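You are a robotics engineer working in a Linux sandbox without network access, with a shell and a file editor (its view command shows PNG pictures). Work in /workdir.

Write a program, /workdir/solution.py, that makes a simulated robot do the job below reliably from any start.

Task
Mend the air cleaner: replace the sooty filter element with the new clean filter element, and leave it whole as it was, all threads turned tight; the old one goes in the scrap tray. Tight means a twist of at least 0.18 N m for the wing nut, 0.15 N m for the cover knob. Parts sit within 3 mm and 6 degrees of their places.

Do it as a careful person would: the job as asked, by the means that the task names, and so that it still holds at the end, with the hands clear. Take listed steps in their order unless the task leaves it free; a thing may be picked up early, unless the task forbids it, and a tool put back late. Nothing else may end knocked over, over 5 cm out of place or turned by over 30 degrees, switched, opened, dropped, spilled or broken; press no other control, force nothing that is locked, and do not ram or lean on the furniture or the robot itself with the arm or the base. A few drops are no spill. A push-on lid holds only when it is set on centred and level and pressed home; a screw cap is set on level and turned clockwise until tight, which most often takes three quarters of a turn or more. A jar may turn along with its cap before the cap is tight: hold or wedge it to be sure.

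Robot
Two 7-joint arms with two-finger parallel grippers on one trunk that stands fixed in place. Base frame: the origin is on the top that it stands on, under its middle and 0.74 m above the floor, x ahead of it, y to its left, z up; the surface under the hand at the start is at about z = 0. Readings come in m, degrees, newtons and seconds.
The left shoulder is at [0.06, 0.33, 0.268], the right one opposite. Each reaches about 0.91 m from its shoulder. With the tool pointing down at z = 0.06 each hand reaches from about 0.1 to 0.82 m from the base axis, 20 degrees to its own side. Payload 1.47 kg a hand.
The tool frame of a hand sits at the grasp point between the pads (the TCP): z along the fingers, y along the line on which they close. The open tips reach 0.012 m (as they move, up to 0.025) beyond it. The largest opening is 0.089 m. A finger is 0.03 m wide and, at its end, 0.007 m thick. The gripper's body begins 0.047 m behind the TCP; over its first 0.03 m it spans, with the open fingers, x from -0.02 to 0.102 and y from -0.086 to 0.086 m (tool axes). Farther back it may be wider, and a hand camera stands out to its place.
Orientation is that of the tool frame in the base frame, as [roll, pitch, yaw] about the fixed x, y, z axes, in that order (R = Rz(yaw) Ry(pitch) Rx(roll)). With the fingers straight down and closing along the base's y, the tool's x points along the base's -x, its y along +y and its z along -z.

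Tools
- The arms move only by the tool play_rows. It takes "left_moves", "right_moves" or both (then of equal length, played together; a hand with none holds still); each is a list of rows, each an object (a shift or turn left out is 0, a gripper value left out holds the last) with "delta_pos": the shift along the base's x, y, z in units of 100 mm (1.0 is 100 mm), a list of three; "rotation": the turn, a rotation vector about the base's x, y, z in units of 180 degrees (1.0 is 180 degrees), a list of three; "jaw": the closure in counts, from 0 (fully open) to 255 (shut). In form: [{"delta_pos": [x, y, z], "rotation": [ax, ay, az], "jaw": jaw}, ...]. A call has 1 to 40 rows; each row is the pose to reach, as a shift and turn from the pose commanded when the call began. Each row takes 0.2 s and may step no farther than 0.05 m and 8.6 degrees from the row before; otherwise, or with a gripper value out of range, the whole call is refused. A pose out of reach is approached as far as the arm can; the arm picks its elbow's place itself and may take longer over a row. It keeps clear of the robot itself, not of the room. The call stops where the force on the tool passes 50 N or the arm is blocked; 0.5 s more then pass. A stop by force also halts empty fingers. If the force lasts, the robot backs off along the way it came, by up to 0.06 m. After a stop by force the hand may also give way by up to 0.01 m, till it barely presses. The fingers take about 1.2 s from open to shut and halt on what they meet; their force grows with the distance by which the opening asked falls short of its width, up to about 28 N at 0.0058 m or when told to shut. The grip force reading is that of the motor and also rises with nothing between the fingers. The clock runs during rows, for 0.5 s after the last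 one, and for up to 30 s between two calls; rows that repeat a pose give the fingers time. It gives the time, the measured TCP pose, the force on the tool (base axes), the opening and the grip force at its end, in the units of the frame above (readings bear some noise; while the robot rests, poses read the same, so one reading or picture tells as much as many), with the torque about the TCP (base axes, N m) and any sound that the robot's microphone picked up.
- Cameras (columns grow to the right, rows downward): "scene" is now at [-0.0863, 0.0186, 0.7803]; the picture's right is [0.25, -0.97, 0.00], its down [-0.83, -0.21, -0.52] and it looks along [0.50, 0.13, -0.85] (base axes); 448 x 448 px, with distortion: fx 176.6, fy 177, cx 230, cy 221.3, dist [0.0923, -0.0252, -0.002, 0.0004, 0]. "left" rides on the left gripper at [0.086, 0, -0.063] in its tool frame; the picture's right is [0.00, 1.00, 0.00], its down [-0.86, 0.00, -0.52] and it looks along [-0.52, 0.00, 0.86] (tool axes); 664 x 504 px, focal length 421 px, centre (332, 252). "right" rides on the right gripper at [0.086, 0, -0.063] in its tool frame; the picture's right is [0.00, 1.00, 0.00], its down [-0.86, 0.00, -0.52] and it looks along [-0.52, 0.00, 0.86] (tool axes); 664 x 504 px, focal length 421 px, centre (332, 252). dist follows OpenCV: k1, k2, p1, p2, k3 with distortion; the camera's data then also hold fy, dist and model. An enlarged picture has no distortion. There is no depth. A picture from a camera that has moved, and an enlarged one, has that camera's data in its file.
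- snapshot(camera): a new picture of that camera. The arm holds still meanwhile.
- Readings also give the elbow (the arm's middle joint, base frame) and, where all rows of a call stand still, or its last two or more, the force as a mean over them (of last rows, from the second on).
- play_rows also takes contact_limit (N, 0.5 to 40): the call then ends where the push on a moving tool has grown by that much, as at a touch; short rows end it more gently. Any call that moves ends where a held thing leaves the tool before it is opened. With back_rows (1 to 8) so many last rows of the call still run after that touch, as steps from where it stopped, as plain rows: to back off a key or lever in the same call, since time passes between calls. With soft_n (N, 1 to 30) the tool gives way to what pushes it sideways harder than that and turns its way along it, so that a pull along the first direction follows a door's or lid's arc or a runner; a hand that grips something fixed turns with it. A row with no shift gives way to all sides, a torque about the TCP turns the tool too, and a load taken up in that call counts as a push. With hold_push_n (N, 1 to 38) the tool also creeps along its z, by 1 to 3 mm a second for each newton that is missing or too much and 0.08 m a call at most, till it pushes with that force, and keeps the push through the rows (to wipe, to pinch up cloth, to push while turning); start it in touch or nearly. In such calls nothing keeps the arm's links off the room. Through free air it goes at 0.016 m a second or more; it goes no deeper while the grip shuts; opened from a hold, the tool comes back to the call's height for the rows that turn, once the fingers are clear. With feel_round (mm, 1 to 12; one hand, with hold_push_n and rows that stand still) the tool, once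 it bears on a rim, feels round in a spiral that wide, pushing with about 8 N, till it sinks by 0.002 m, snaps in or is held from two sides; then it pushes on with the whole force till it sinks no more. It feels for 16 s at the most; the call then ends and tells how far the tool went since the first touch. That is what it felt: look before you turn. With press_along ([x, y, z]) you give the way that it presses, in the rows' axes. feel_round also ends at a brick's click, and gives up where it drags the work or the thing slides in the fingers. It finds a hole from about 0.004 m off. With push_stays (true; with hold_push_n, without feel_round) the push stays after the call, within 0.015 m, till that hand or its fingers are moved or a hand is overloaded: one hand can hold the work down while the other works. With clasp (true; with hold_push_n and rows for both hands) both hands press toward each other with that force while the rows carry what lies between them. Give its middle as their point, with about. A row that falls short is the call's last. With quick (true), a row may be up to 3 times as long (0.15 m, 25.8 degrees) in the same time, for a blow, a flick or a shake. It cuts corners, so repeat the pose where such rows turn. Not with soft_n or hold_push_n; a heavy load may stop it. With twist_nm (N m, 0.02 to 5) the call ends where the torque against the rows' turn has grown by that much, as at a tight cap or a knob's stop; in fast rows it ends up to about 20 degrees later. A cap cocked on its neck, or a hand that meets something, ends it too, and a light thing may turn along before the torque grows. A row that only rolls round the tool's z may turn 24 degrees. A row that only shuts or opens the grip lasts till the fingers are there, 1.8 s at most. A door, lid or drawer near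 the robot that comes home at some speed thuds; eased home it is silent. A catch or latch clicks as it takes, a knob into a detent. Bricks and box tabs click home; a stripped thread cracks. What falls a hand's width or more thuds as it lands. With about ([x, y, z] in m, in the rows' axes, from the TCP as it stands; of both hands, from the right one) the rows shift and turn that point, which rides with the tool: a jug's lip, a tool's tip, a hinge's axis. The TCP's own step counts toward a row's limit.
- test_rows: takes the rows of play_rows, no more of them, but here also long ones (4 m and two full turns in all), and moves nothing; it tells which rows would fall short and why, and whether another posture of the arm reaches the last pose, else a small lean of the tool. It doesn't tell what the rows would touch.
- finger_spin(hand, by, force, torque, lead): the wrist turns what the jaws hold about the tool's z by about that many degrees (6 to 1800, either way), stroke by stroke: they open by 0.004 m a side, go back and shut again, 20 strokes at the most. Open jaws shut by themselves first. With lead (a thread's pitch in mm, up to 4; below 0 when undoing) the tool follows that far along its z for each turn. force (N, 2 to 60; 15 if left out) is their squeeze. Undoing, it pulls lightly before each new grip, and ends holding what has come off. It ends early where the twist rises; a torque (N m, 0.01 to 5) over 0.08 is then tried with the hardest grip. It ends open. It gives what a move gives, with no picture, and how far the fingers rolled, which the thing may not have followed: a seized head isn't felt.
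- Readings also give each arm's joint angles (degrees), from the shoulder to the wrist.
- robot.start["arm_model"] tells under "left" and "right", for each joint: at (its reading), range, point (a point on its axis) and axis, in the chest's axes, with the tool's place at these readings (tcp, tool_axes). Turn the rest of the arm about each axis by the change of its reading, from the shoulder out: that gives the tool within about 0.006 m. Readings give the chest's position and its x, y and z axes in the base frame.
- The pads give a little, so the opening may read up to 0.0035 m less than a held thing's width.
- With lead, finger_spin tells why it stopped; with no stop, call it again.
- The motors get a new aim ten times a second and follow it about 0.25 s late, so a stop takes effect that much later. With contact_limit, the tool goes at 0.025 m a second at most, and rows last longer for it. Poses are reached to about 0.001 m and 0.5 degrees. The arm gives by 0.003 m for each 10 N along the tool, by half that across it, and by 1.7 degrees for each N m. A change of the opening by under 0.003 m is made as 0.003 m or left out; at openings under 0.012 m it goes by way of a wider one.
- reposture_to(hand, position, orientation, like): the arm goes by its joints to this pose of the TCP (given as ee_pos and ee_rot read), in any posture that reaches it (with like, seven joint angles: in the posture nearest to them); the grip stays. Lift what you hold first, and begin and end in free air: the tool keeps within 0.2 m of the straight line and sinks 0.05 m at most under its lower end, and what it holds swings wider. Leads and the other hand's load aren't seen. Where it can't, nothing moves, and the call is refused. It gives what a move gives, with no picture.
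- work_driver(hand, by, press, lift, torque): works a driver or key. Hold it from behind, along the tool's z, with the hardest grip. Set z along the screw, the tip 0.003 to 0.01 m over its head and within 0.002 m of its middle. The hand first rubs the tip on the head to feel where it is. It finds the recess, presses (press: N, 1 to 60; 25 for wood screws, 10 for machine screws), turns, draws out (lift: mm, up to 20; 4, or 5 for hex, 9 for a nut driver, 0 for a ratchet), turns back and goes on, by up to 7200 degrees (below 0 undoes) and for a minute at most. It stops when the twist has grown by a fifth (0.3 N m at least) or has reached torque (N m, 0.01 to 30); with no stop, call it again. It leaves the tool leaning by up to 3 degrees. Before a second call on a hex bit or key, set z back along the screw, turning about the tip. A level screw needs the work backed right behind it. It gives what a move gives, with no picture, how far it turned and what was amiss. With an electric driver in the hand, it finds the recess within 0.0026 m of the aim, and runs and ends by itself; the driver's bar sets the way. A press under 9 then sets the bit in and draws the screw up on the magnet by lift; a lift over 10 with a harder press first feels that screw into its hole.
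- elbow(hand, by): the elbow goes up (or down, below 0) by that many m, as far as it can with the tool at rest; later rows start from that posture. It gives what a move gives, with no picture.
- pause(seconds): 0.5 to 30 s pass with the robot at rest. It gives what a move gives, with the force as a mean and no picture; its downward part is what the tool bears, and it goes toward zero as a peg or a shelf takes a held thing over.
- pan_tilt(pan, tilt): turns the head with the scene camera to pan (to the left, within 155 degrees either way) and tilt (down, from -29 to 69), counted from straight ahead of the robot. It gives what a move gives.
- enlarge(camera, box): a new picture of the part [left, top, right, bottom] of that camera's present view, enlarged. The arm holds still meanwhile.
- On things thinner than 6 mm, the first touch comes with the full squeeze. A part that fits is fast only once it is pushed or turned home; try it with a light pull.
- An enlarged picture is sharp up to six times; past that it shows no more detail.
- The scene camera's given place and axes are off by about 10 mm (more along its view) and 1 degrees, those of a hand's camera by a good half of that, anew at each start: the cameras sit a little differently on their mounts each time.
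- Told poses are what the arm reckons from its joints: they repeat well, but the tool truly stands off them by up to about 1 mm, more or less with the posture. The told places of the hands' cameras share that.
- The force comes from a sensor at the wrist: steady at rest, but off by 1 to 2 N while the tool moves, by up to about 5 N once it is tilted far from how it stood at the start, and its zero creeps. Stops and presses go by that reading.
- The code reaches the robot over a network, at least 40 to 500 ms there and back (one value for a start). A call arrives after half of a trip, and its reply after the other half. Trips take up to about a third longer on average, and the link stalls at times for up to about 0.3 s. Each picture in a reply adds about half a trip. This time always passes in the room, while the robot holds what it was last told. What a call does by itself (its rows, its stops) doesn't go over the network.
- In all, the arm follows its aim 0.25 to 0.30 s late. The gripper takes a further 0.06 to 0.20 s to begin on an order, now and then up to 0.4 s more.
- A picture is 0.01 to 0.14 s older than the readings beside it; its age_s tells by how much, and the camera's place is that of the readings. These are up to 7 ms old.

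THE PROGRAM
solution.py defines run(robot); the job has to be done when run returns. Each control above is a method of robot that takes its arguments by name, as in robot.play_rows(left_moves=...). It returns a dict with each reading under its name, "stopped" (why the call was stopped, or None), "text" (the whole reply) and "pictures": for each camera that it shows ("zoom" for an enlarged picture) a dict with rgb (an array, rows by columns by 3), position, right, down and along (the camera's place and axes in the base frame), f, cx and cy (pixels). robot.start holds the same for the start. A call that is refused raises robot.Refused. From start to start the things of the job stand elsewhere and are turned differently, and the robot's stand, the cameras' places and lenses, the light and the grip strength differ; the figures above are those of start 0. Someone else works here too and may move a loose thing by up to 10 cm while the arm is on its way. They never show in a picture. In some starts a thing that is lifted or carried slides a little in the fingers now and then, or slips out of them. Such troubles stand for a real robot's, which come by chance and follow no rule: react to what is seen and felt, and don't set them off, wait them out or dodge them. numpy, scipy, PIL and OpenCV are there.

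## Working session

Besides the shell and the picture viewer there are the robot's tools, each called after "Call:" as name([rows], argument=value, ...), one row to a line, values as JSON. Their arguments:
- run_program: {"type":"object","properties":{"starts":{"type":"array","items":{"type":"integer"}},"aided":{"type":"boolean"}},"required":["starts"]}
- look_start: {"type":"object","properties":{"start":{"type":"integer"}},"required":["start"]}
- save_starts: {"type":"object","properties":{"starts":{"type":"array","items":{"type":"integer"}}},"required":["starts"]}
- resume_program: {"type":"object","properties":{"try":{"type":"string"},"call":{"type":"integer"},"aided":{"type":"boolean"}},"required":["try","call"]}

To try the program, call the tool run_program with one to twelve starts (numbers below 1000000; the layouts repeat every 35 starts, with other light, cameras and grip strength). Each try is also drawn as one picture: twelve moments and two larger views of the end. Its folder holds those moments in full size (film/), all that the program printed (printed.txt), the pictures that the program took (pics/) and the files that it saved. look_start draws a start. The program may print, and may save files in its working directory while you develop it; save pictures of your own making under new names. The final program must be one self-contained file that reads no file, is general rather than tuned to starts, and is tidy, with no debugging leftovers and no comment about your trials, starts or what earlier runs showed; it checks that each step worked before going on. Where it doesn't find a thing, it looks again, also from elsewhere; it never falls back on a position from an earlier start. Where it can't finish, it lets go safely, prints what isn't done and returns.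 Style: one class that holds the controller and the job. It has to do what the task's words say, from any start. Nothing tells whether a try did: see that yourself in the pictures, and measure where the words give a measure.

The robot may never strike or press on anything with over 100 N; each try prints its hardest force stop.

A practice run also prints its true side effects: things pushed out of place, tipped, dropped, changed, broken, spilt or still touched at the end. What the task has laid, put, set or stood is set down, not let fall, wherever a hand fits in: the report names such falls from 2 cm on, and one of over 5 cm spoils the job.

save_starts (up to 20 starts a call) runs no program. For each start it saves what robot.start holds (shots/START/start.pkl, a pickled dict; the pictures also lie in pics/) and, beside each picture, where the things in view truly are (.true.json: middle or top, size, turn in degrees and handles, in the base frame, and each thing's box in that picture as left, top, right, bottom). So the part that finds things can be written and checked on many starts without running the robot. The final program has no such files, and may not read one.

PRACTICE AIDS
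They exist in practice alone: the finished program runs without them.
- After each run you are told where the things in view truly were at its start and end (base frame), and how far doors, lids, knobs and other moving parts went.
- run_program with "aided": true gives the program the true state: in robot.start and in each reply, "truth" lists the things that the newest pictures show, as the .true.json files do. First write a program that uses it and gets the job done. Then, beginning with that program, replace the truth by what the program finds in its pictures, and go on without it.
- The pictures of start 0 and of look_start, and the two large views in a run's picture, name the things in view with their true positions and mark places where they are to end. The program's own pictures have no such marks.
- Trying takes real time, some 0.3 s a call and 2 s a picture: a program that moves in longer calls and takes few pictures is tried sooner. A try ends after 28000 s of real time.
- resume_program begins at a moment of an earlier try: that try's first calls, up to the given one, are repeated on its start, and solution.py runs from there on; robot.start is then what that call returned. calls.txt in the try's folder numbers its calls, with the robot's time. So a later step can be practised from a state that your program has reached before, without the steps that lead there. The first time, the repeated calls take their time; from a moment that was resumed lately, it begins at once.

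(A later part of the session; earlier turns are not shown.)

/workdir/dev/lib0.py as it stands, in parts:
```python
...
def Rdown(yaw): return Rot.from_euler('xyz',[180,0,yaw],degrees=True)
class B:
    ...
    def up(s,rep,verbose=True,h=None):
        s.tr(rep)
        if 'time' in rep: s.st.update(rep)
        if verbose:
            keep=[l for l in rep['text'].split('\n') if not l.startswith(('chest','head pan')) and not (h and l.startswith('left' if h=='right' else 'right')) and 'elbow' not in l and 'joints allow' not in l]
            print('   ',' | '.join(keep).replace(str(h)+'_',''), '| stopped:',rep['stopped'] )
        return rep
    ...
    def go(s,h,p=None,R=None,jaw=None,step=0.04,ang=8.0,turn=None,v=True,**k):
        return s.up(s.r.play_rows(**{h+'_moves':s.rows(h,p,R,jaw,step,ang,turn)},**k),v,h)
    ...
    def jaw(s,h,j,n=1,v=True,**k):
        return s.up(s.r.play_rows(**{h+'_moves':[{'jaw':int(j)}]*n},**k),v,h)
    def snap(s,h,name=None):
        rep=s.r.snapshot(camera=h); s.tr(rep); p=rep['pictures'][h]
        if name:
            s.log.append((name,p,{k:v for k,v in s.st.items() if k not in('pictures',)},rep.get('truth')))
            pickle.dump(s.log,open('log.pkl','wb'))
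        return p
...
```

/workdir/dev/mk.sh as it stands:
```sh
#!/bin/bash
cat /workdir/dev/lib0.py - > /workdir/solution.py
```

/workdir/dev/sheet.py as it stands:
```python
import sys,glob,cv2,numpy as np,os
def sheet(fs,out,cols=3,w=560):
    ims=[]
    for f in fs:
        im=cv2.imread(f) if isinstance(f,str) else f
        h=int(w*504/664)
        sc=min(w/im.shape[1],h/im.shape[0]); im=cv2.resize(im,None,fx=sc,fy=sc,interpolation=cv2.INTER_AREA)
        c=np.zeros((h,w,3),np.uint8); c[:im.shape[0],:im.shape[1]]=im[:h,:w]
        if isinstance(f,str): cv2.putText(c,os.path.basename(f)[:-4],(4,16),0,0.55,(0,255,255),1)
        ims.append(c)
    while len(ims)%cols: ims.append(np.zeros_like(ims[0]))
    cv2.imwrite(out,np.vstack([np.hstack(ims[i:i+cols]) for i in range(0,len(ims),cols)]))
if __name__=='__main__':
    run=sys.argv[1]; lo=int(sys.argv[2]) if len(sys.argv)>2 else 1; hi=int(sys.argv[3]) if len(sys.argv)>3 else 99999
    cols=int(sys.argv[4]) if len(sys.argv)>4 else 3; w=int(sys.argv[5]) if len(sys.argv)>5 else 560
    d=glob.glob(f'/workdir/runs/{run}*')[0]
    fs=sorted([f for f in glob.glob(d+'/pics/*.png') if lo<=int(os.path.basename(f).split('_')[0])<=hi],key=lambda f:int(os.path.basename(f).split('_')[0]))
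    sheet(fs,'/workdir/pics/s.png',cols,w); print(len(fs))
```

```bash
cd /workdir; cat >> dev/lib0.py <<'E'
CAMR=np.array([[0,1,0],[-0.8555,0,-0.5178],[-0.5178,0,0.8555]]).T
CAMP=np.array([0.086,0,-0.063])
def campose(pos,target,down):
    a=np.array(target,float)-pos; a/=np.linalg.norm(a); d=np.array(down,float); d-=a*(a@d); d/=np.linalg.norm(d)
    R=np.array([np.cross(d,a),d,a]).T@CAMR.T
    return list(np.array(pos)-R@CAMP), list(Rot.from_matrix(R).as_euler('xyz',degrees=True))
E
dev/mk.sh <<'E'
import sys
def run(robot):
    sys.stdout=open('out.txt','w',buffering=1)
    b=B(robot); h='right'
    b.go(h,[0.45,-0.1,0.3],Rdown(180))
    p,o=campose(np.array([0.45,0.45,0.42]),[0.45,-0.1,0.42],[0,0,1])
    b.up(robot.reposture_to(hand='left',position=p,orientation=o),1,'left')
    b.snap('left','hand180')
    b.go(h,[0.45,-0.1,0.3],Rdown(90)); b.snap('left','hand90')
    b.go(h,[0.45,-0.1,0.3],Rdown(0),jaw=255); b.jaw(h,255); b.snap('left','hand0')
    b.go(h,[0.45,-0.1,0.3],Rdown(90)); b.snap('left','hand90c')
    q=b.st['right_joint angles']
    b.up(robot.reposture_to(hand=h,position=[0.45,-0.3,0.3],orientation=[180,0,90]),1,h)
    b.up(robot.reposture_to(hand=h,position=[0.45,-0.32,0.3],orientation=[180,0,90]),1,h)
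    b.up(robot.reposture_to(hand=h,position=[0.45,-0.32,0.3],orientation=[180,0,90],like=[60,-40,-60,110,-30,80,-80]),1,h)
    b.up(robot.reposture_to(hand=h,position=[0.45,-0.32,0.3],orientation=[180,0,90],like=[-60,-40,60,110,30,80,-80]),1,h)
    b.up(robot.elbow(hand=h,by=0.05),1,h)
    p,o=campose(np.array([0.62,0.0,0.35]),[0,0,0.3],[0,0,1])
    b.up(robot.reposture_to(hand='left',position=p,orientation=o),1,'left'); b.snap('left','mastfront')
    p,o=campose(np.array([0.25,0.0,0.45]),[0,0,0.1],[0,0,1])
    b.up(robot.reposture_to(hand='left',position=p,orientation=o),1,'left'); b.snap('left','masttop')
    p,o=campose(np.array([-0.1,0.62,0.5]),[-0.05,0,0.35],[0,0,1])
    b.up(robot.reposture_to(hand='left',position=p,orientation=o),1,'left'); b.snap('left','mastside')
    rows=[]
    for y in (0.32,0.2,0.25,0.4):
        rows+=[{'delta_pos':[-4.5,y*10,0]},{'delta_pos':[-2,y*10,0]}]
    print(robot.test_rows(right_moves=rows))
E
```

```text
(no output)
```

Call:
run_program(starts=[29], aided=true)

```text
start 29: the program crashed; ended at 24 s after 16 calls; force stops 0; side effects: none; picture: runs/015_start29/film.png
truly, at the start (base frame, m): clean filter element middle [0.258, -0.117, 0.024], turned 179.0 degrees; filter cover middle [0.1, 0.18, 0.123], turned 90.0 degrees; cover knob middle [0.1, 0.18, 0.176], turned 90.0 degrees; scrap tray top [0.128, -0.048, 0.004], turned 92.0 degrees
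truly, at the end (base frame, m): clean filter element middle [0.258, -0.117, 0.024], turned 179.0 degrees; filter cover middle [0.1, 0.18, 0.123], turned 90.0 degrees; cover knob middle [0.1, 0.18, 0.176], turned 90.0 degrees; scrap tray top [0.128, -0.048, 0.004], turned 92.0 degrees
Traceback (most recent call last):
  File "solution.py", line 89, in run
    b.up(robot.reposture_to(hand='left',position=p,orientation=o),1,'left'); b.snap('left','mastfront')
         ~~~~~~~~~~~~~~~~~~^^^^^^^^^^^^^^^^^^^^^^^^^^^^^^^^^^^^^^
Refused: it found no way there; nothing moved
```

```bash
cd /workdir; sed -e 's/| wrist_force.*| joint/| joint/' runs/015*/out.txt | cut -c1-900; python3 dev/sheet.py 015 1 9999 3 664
```

```text
    time: 1.6 | ee_pos: [0.4502, -0.1003, 0.2994] | ee_rot: [-179.9, -0.2, 180.0] | joint angles: [32.0, -5.0, -1.5, 110.7, -0.1, 74.5, -149.5] | stopped: None
    time: 6.4 | ee_pos: [0.45, 0.3517, 0.4612] | ee_rot: [-179.8, 58.7, 90.3] | joint angles: [-26.0, -2.6, -7.8, 96.8, 51.7, 115.7, 67.2] | stopped: None
    time: 9.5 | ee_pos: [0.4501, -0.1004, 0.2999] | ee_rot: [179.8, 0.1, 89.9] | joint angles: [27.8, -5.3, 2.6, 111.0, 0.0, 74.2, -59.4] | stopped: None
    time: 12.6 | ee_pos: [0.4502, -0.1001, 0.2999] | ee_rot: [-179.9, 0.0, 0.1] | joint angles: [23.6, -5.3, 6.6, 110.9, 0.7, 74.3, 29.9] | stopped: None
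    time: 13.3 | ee_pos: [0.45, -0.1002, 0.3001] | ee_rot: [-179.9, 0.0, 0.2] | joint angles: [23.6, -5.2, 6.6, 110.9, 0.7, 74.3, 29.7] | stopped: None
    time: 16.4 | ee_pos: [0.4497, -0.1, 0.3008] | ee_rot: [-179.8, 0.0, 89.8] | joint angles: [26.4, -5.1, 3.9, 110.5, 0.5, 74.7, -59.6] | stopped: None
    time: 17.8 | ee_pos: [0.45, -0.3006, 0.3001] | ee_rot: [180.0, 0.1, 89.9] | joint angles: [25.3, -18.0, -18.1, 122.4, -5.8, 74.9, -80.3] | stopped: None
    time: 18.7 | ee_pos: [0.4503, -0.3201, 0.2999] | ee_rot: [-179.9, 0.1, 89.9] | joint angles: [24.2, -18.3, -19.6, 122.5, -6.4, 75.0, -82.7] | stopped: None
    time: 20.2 | ee_pos: [0.4494, -0.32, 0.2998] | ee_rot: [180.0, 0.0, 89.9] | joint angles: [61.3, -28.7, -48.4, 121.8, -21.4, 78.9, -69.1] | stopped: None
    time: 23.1 | ee_pos: [0.4495, -0.3201, 0.3] | ee_rot: [179.8, -0.1, 90.2] | joint angles: [-47.1, -24.1, 40.5, 122.4, 15.9, 76.7, -103.1] | stopped: None
    time: 24.1 | ee_pos: [0.4493, -0.3202, 0.2997] | ee_rot: [-179.8, 0.1, 90.0] | joint angles: [-36.7, -20.9, 32.5, 122.4, 11.2, 75.9, -98.7] | right hand out of reach, approached as far as the arm can: row 1 | stopped: None
4
```

```bash
cd /workdir; ls; ls dev runs; cat dev/lib0.py; cat dev/kin0.py; cat dev/sheet.py; cat dev/mk.sh
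```

```text
dev
mont.py
pics
runs
shots
solution.py
start0
tab.py
dev:
kin0.py
lib0.py
mk.sh
sheet.py
t1.py

runs:
002_start1
004_start0
005_start7
006_start7
007_start7
008_start7
009_start7
010_start0
010_start1
010_start2
010_start3
010_start4
010_start5
011_start7
012_start7
013_start7
014_start7
015_start29
import numpy as np, pickle, cv2
from scipy.spatial.transform import Rotation as Rot
np.set_printoptions(precision=4, suppress=True, linewidth=200)
def Rdown(yaw): return Rot.from_euler('xyz',[180,0,yaw],degrees=True)
class B:
    def __init__(s,robot):
        s.r=robot; s.st=dict(robot.start); s.n=0; s.truth={}; s.tr(robot.start); s.log=[]
    def tr(s,rep):
        for t in rep.get('truth') or []:
            if 'centre' in t: s.truth[t['name']]=t
    def up(s,rep,verbose=True,h=None):
        s.tr(rep)
        if 'time' in rep: s.st.update(rep)
        if verbose:
            keep=[l for l in rep['text'].split('\n') if not l.startswith(('chest','head pan')) and not (h and l.startswith('left' if h=='right' else 'right')) and 'elbow' not in l and 'joints allow' not in l]
            print('   ',' | '.join(keep).replace(str(h)+'_',''), '| stopped:',rep['stopped'] )
        return rep
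    def pos(s,h): return np.array(s.st[h+'_ee_pos'])
    def rot(s,h): return Rot.from_euler('xyz',s.st[h+'_ee_rot'],degrees=True)
    def yaw(s,h): 
        x=s.rot(h).apply([1,0,0]); return np.degrees(np.arctan2(x[1],x[0]))
    def rows(s,h,p=None,R=None,jaw=None,step=0.04,ang=8.0,turn=None):
        d=np.zeros(3) if p is None else np.array(p)-s.pos(h)
        rv=np.zeros(3) if R is None else (R*s.rot(h).inv()).as_rotvec(degrees=True)
        if turn is not None: rv=np.array([0,0,turn*1.0])
        n=max(1,int(np.ceil(max(np.linalg.norm(d)/step,np.linalg.norm(rv)/ang))))
        out=[]
        for i in range(1,n+1):
            r={'delta_pos':list(d*10*i/n),'rotation':list(rv/180*i/n)}
            if jaw is not None: r['jaw']=int(jaw)
            out.append(r)
        return out
    def go(s,h,p=None,R=None,jaw=None,step=0.04,ang=8.0,turn=None,v=True,**k):
        return s.up(s.r.play_rows(**{h+'_moves':s.rows(h,p,R,jaw,step,ang,turn)},**k),v,h)
    def rel(s,h,d,step=0.04,v=True,hold=0,**k):
        rows=s.rows(h,s.pos(h)+np.array(d),step=step); rows+=[rows[-1]]*hold
        return s.up(s.r.play_rows(**{h+'_moves':rows},**k),v,h)
    def jaw(s,h,j,n=1,v=True,**k):
        return s.up(s.r.play_rows(**{h+'_moves':[{'jaw':int(j)}]*n},**k),v,h)
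    def snap(s,h,name=None):
        rep=s.r.snapshot(camera=h); s.tr(rep); p=rep['pictures'][h]
        if name:
            s.log.append((name,p,{k:v for k,v in s.st.items() if k not in('pictures',)},rep.get('truth')))
            pickle.dump(s.log,open('log.pkl','wb'))
        return p
    def zoom(s,h,box,name=None):
        rep=s.r.enlarge(camera=h,box=box); s.tr(rep); p=rep['pictures']['zoom']
        if name:
            s.log.append((name,p,{k:v for k,v in s.st.items() if k not in('pictures',)},rep.get('truth')))
            pickle.dump(s.log,open('log.pkl','wb'))
        return p
    def pt(s):
        for t in s.truth.values(): print('  T',t['name'],t['centre'],t['size'],t['yaw'],t['tilt'],t['foot_top_z'],{k:v for k,v in t.items() if k not in('name','centre','size','yaw','tilt','foot_top_z','box')})

    def park(s,h):
        sg=1 if h=='left' else -1
        s.go(h,[0.3,sg*0.6,0.42],v=True)
    def roll(s,h,deg,dz=0.0,rate=22.0,v=True,**k):
        n=int(np.ceil(abs(deg)/rate))
        rows=[{'delta_pos':[0,0,dz*10*i/n],'rotation':[0,0,deg/180*i/n]} for i in range(1,n+1)]
        return s.up(s.r.play_rows(**{h+'_moves':rows},**k),v,h)
    def F(s,h):
        return np.array(s.up(s.r.pause(seconds=0.5),False)[h+'_mean force'])
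def J(w): return int(round(255*(1-w/0.0888)))
CAMR=np.array([[0,1,0],[-0.8555,0,-0.5178],[-0.5178,0,0.8555]]).T
CAMP=np.array([0.086,0,-0.063])
def campose(pos,target,down):
    a=np.array(target,float)-pos; a/=np.linalg.norm(a); d=np.array(down,float); d-=a*(a@d); d/=np.linalg.norm(d)
    R=np.array([np.cross(d,a),d,a]).T@CAMR.T
    return list(np.array(pos)-R@CAMP), list(Rot.from_matrix(R).as_euler('xyz',degrees=True))
import numpy as np, pickle
from scipy.spatial.transform import Rotation as Rot
np.set_printoptions(precision=4, suppress=True, linewidth=200)
def rod(a,t):
    K=np.array([[0,-a[2],a[1]],[a[2],0,-a[0]],[-a[1],a[0],0]]); return np.eye(3)+np.sin(t)*K+(1-np.cos(t))*K@K
class Arm:
    def __init__(s,m,chest):
        s.at=np.radians(m['at']); s.P=np.array(m['point'])+chest; s.A=np.array(m['axis']); s.A/=np.linalg.norm(s.A,axis=1)[:,None]
        s.tcp=np.array(m['tcp'])+chest; s.R=np.array(m['tool_axes']).T; s.lim=np.radians(m['range'])
    def fk(s,q):
        R=np.eye(3); t=np.zeros(3); P=[];A=[]
        for i in range(7):
            P.append(R@s.P[i]+t); A.append(R@s.A[i])
            Ri=rod(s.A[i],q[i]-s.at[i]); t=t+R@(s.P[i]-Ri@s.P[i]); R=R@Ri
        return R@s.tcp+t,R@s.R,np.array(P),np.array(A)
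    def jac(s,q):
        p,R,P,A=s.fk(q); return p,R,np.vstack([np.cross(A,p-P).T,A.T])
    def follow(s,q,p1,R1,W=np.ones(7),n=None):
        p0,R0,_=s.jac(q); rv=Rot.from_matrix(R1@R0.T).as_rotvec()
        n=n or int(max(np.linalg.norm(p1-p0)/0.01,np.linalg.norm(rv)/0.05))+1
        for k in range(1,n+1):
            pt=p0+(p1-p0)*k/n; Rt=Rot.from_rotvec(rv*k/n).as_matrix()@R0
            for it in range(2):
                p,R,Jm=s.jac(q); e=np.r_[pt-p,Rot.from_matrix(Rt@R.T).as_rotvec()]
                q=q+W*(Jm.T@np.linalg.solve((Jm*W)@Jm.T+1e-6*np.eye(6),e))
        return q
import sys,glob,cv2,numpy as np,os
def sheet(fs,out,cols=3,w=560):
    ims=[]
    for f in fs:
        im=cv2.imread(f) if isinstance(f,str) else f
        h=int(w*504/664)
        sc=min(w/im.shape[1],h/im.shape[0]); im=cv2.resize(im,None,fx=sc,fy=sc,interpolation=cv2.INTER_AREA)
        c=np.zeros((h,w,3),np.uint8); c[:im.shape[0],:im.shape[1]]=im[:h,:w]
        if isinstance(f,str): cv2.putText(c,os.path.basename(f)[:-4],(4,16),0,0.55,(0,255,255),1)
        ims.append(c)
    while len(ims)%cols: ims.append(np.zeros_like(ims[0]))
    cv2.imwrite(out,np.vstack([np.hstack(ims[i:i+cols]) for i in range(0,len(ims),cols)]))
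if __name__=='__main__':
    run=sys.argv[1]; lo=int(sys.argv[2]) if len(sys.argv)>2 else 1; hi=int(sys.argv[3]) if len(sys.argv)>3 else 99999
    cols=int(sys.argv[4]) if len(sys.argv)>4 else 3; w=int(sys.argv[5]) if len(sys.argv)>5 else 560
    d=glob.glob(f'/workdir/runs/{run}*')[0]
    fs=sorted([f for f in glob.glob(d+'/pics/*.png') if lo<=int(os.path.basename(f).split('_')[0])<=hi],key=lambda f:int(os.path.basename(f).split('_')[0]))
    sheet(fs,'/workdir/pics/s.png',cols,w); print(len(fs))
#!/bin/bash
cat /workdir/dev/lib0.py - > /workdir/solution.py
```

View /workdir/pics/s.png

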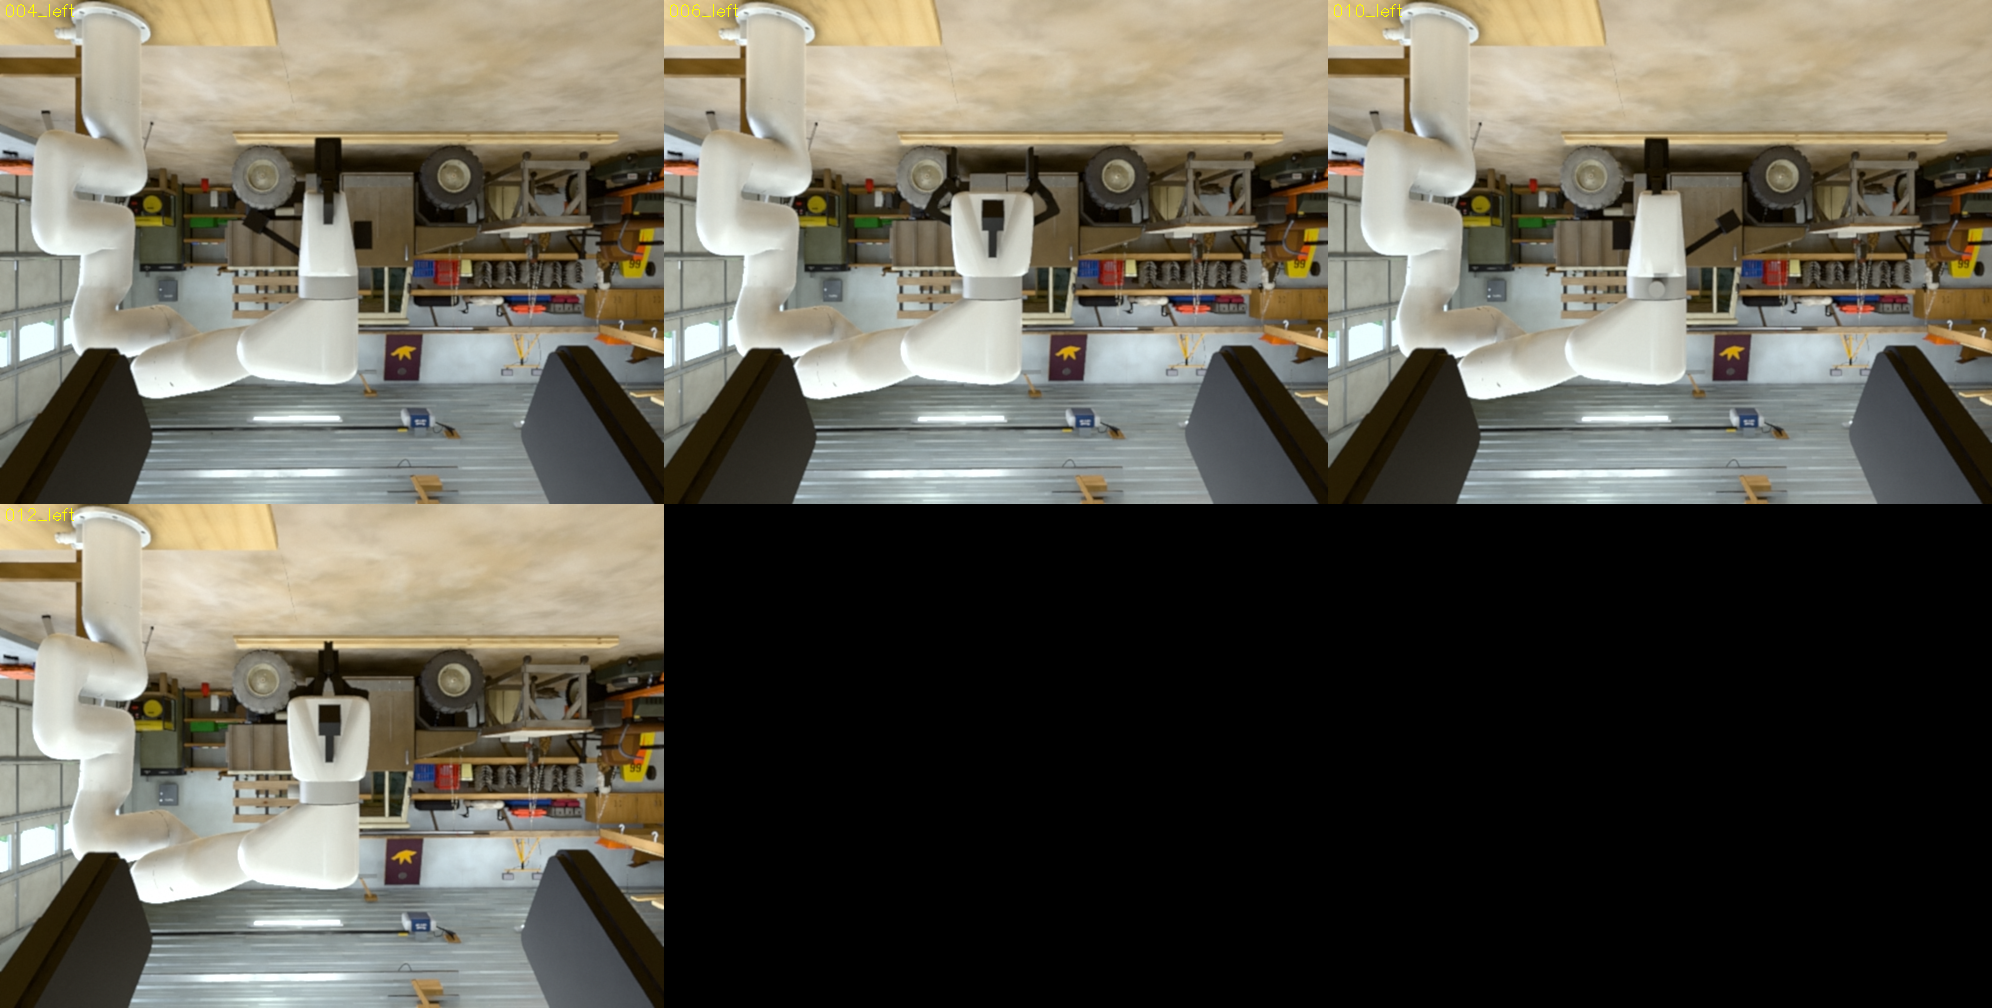

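```bash
cd /workdir; cat runs/015_start29/printed.txt | cut -c1-400 | head -40; python3 - <<'E'
import pickle,numpy as np,cv2
from scipy.spatial.transform import Rotation as Rot
L=pickle.load(open('runs/015_start29/log.pkl','rb'))
ims=[]
for n,p,st,tr in L:
    R=Rot.from_euler('xyz',st['right_ee_rot'],degrees=True).as_matrix(); t=np.array(st['right_ee_pos'])
    print(n,t,st['right_ee_rot'],p['position'],p['along'])
    # rectify onto plane through the tool axis, facing the camera
    a=np.array(p['along']); a[2]=0; a/=np.linalg.norm(a); u=np.cross(a,[0,0,1.])
    s=0.0005; U,V=np.meshgrid(np.arange(-0.15,0.15,s),np.arange(0.32,-0.05,-s))
    P=t+U[...,None]*u+V[...,None]*np.array([0,0,1.])-p['position']
    x=P@p['right']/(P@p['along'])*p['f']+p['cx']; y=P@p['down']/(P@p['along'])*p['f']+p['cy']
    im=cv2.remap(p['rgb'][...,::-1].copy(),x.astype('f4'),y.astype('f4'),cv2.INTER_CUBIC)
    for k in np.arange(-0.15,0.151,0.05): cv2.line(im,(int((k+0.15)/s),0),(int((k+0.15)/s),im.shape[0]),(0,255,0),1)
    for k in np.arange(0.3,-0.051,-0.05): cv2.line(im,(0,int((0.32-k)/s)),(im.shape[1],int((0.32-k)/s)),(0,255,0),1); cv2.putText(im,'%.2f'%k,(2,int((0.32-k)/s)-2),0,0.5,(0,0,255),1)
    print(' u in tool',R.T@u)
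    ims.append(im)
cv2.imwrite('pics/s.png',np.hstack(ims[:3]))
E
```

```text
Traceback (most recent call last):
  File "solution.py", line 89, in run
    b.up(robot.reposture_to(hand='left',position=p,orientation=o),1,'left'); b.snap('left','mastfront')
         ~~~~~~~~~~~~~~~~~~^^^^^^^^^^^^^^^^^^^^^^^^^^^^^^^^^^^^^^
Refused: it found no way there; nothing moved
hand180 [ 0.45   -0.0998  0.2996] [-179.9, -0.1, 180.0] [0.4499 0.4507 0.4213] [ 0.0019 -1.     -0.0021]
 u in tool [ 0.99999667 -0.00189695  0.00174864]
hand90 [ 0.4501 -0.1004  0.2999] [179.8, 0.1, 89.9] [0.4499 0.4504 0.4214] [ 8.0e-04 -1.0e+00 -2.5e-03]
 u in tool [-0.00254532 -0.99999068 -0.0034862 ]
hand0 [ 0.45   -0.1002  0.3001] [-179.9, 0.0, 0.2] [0.4499 0.4504 0.4214] [ 9.0e-04 -1.0e+00 -2.5e-03]
 u in tool [-9.99996644e-01 -2.59065190e-03  4.52154514e-06]
hand90c [ 0.4497 -0.1     0.3008] [-179.8, 0.0, 89.8] [0.4499 0.4504 0.4214] [ 9.0e-04 -1.0e+00 -2.5e-03]
 u in tool [-0.00439064 -0.99998427  0.00349062]
```

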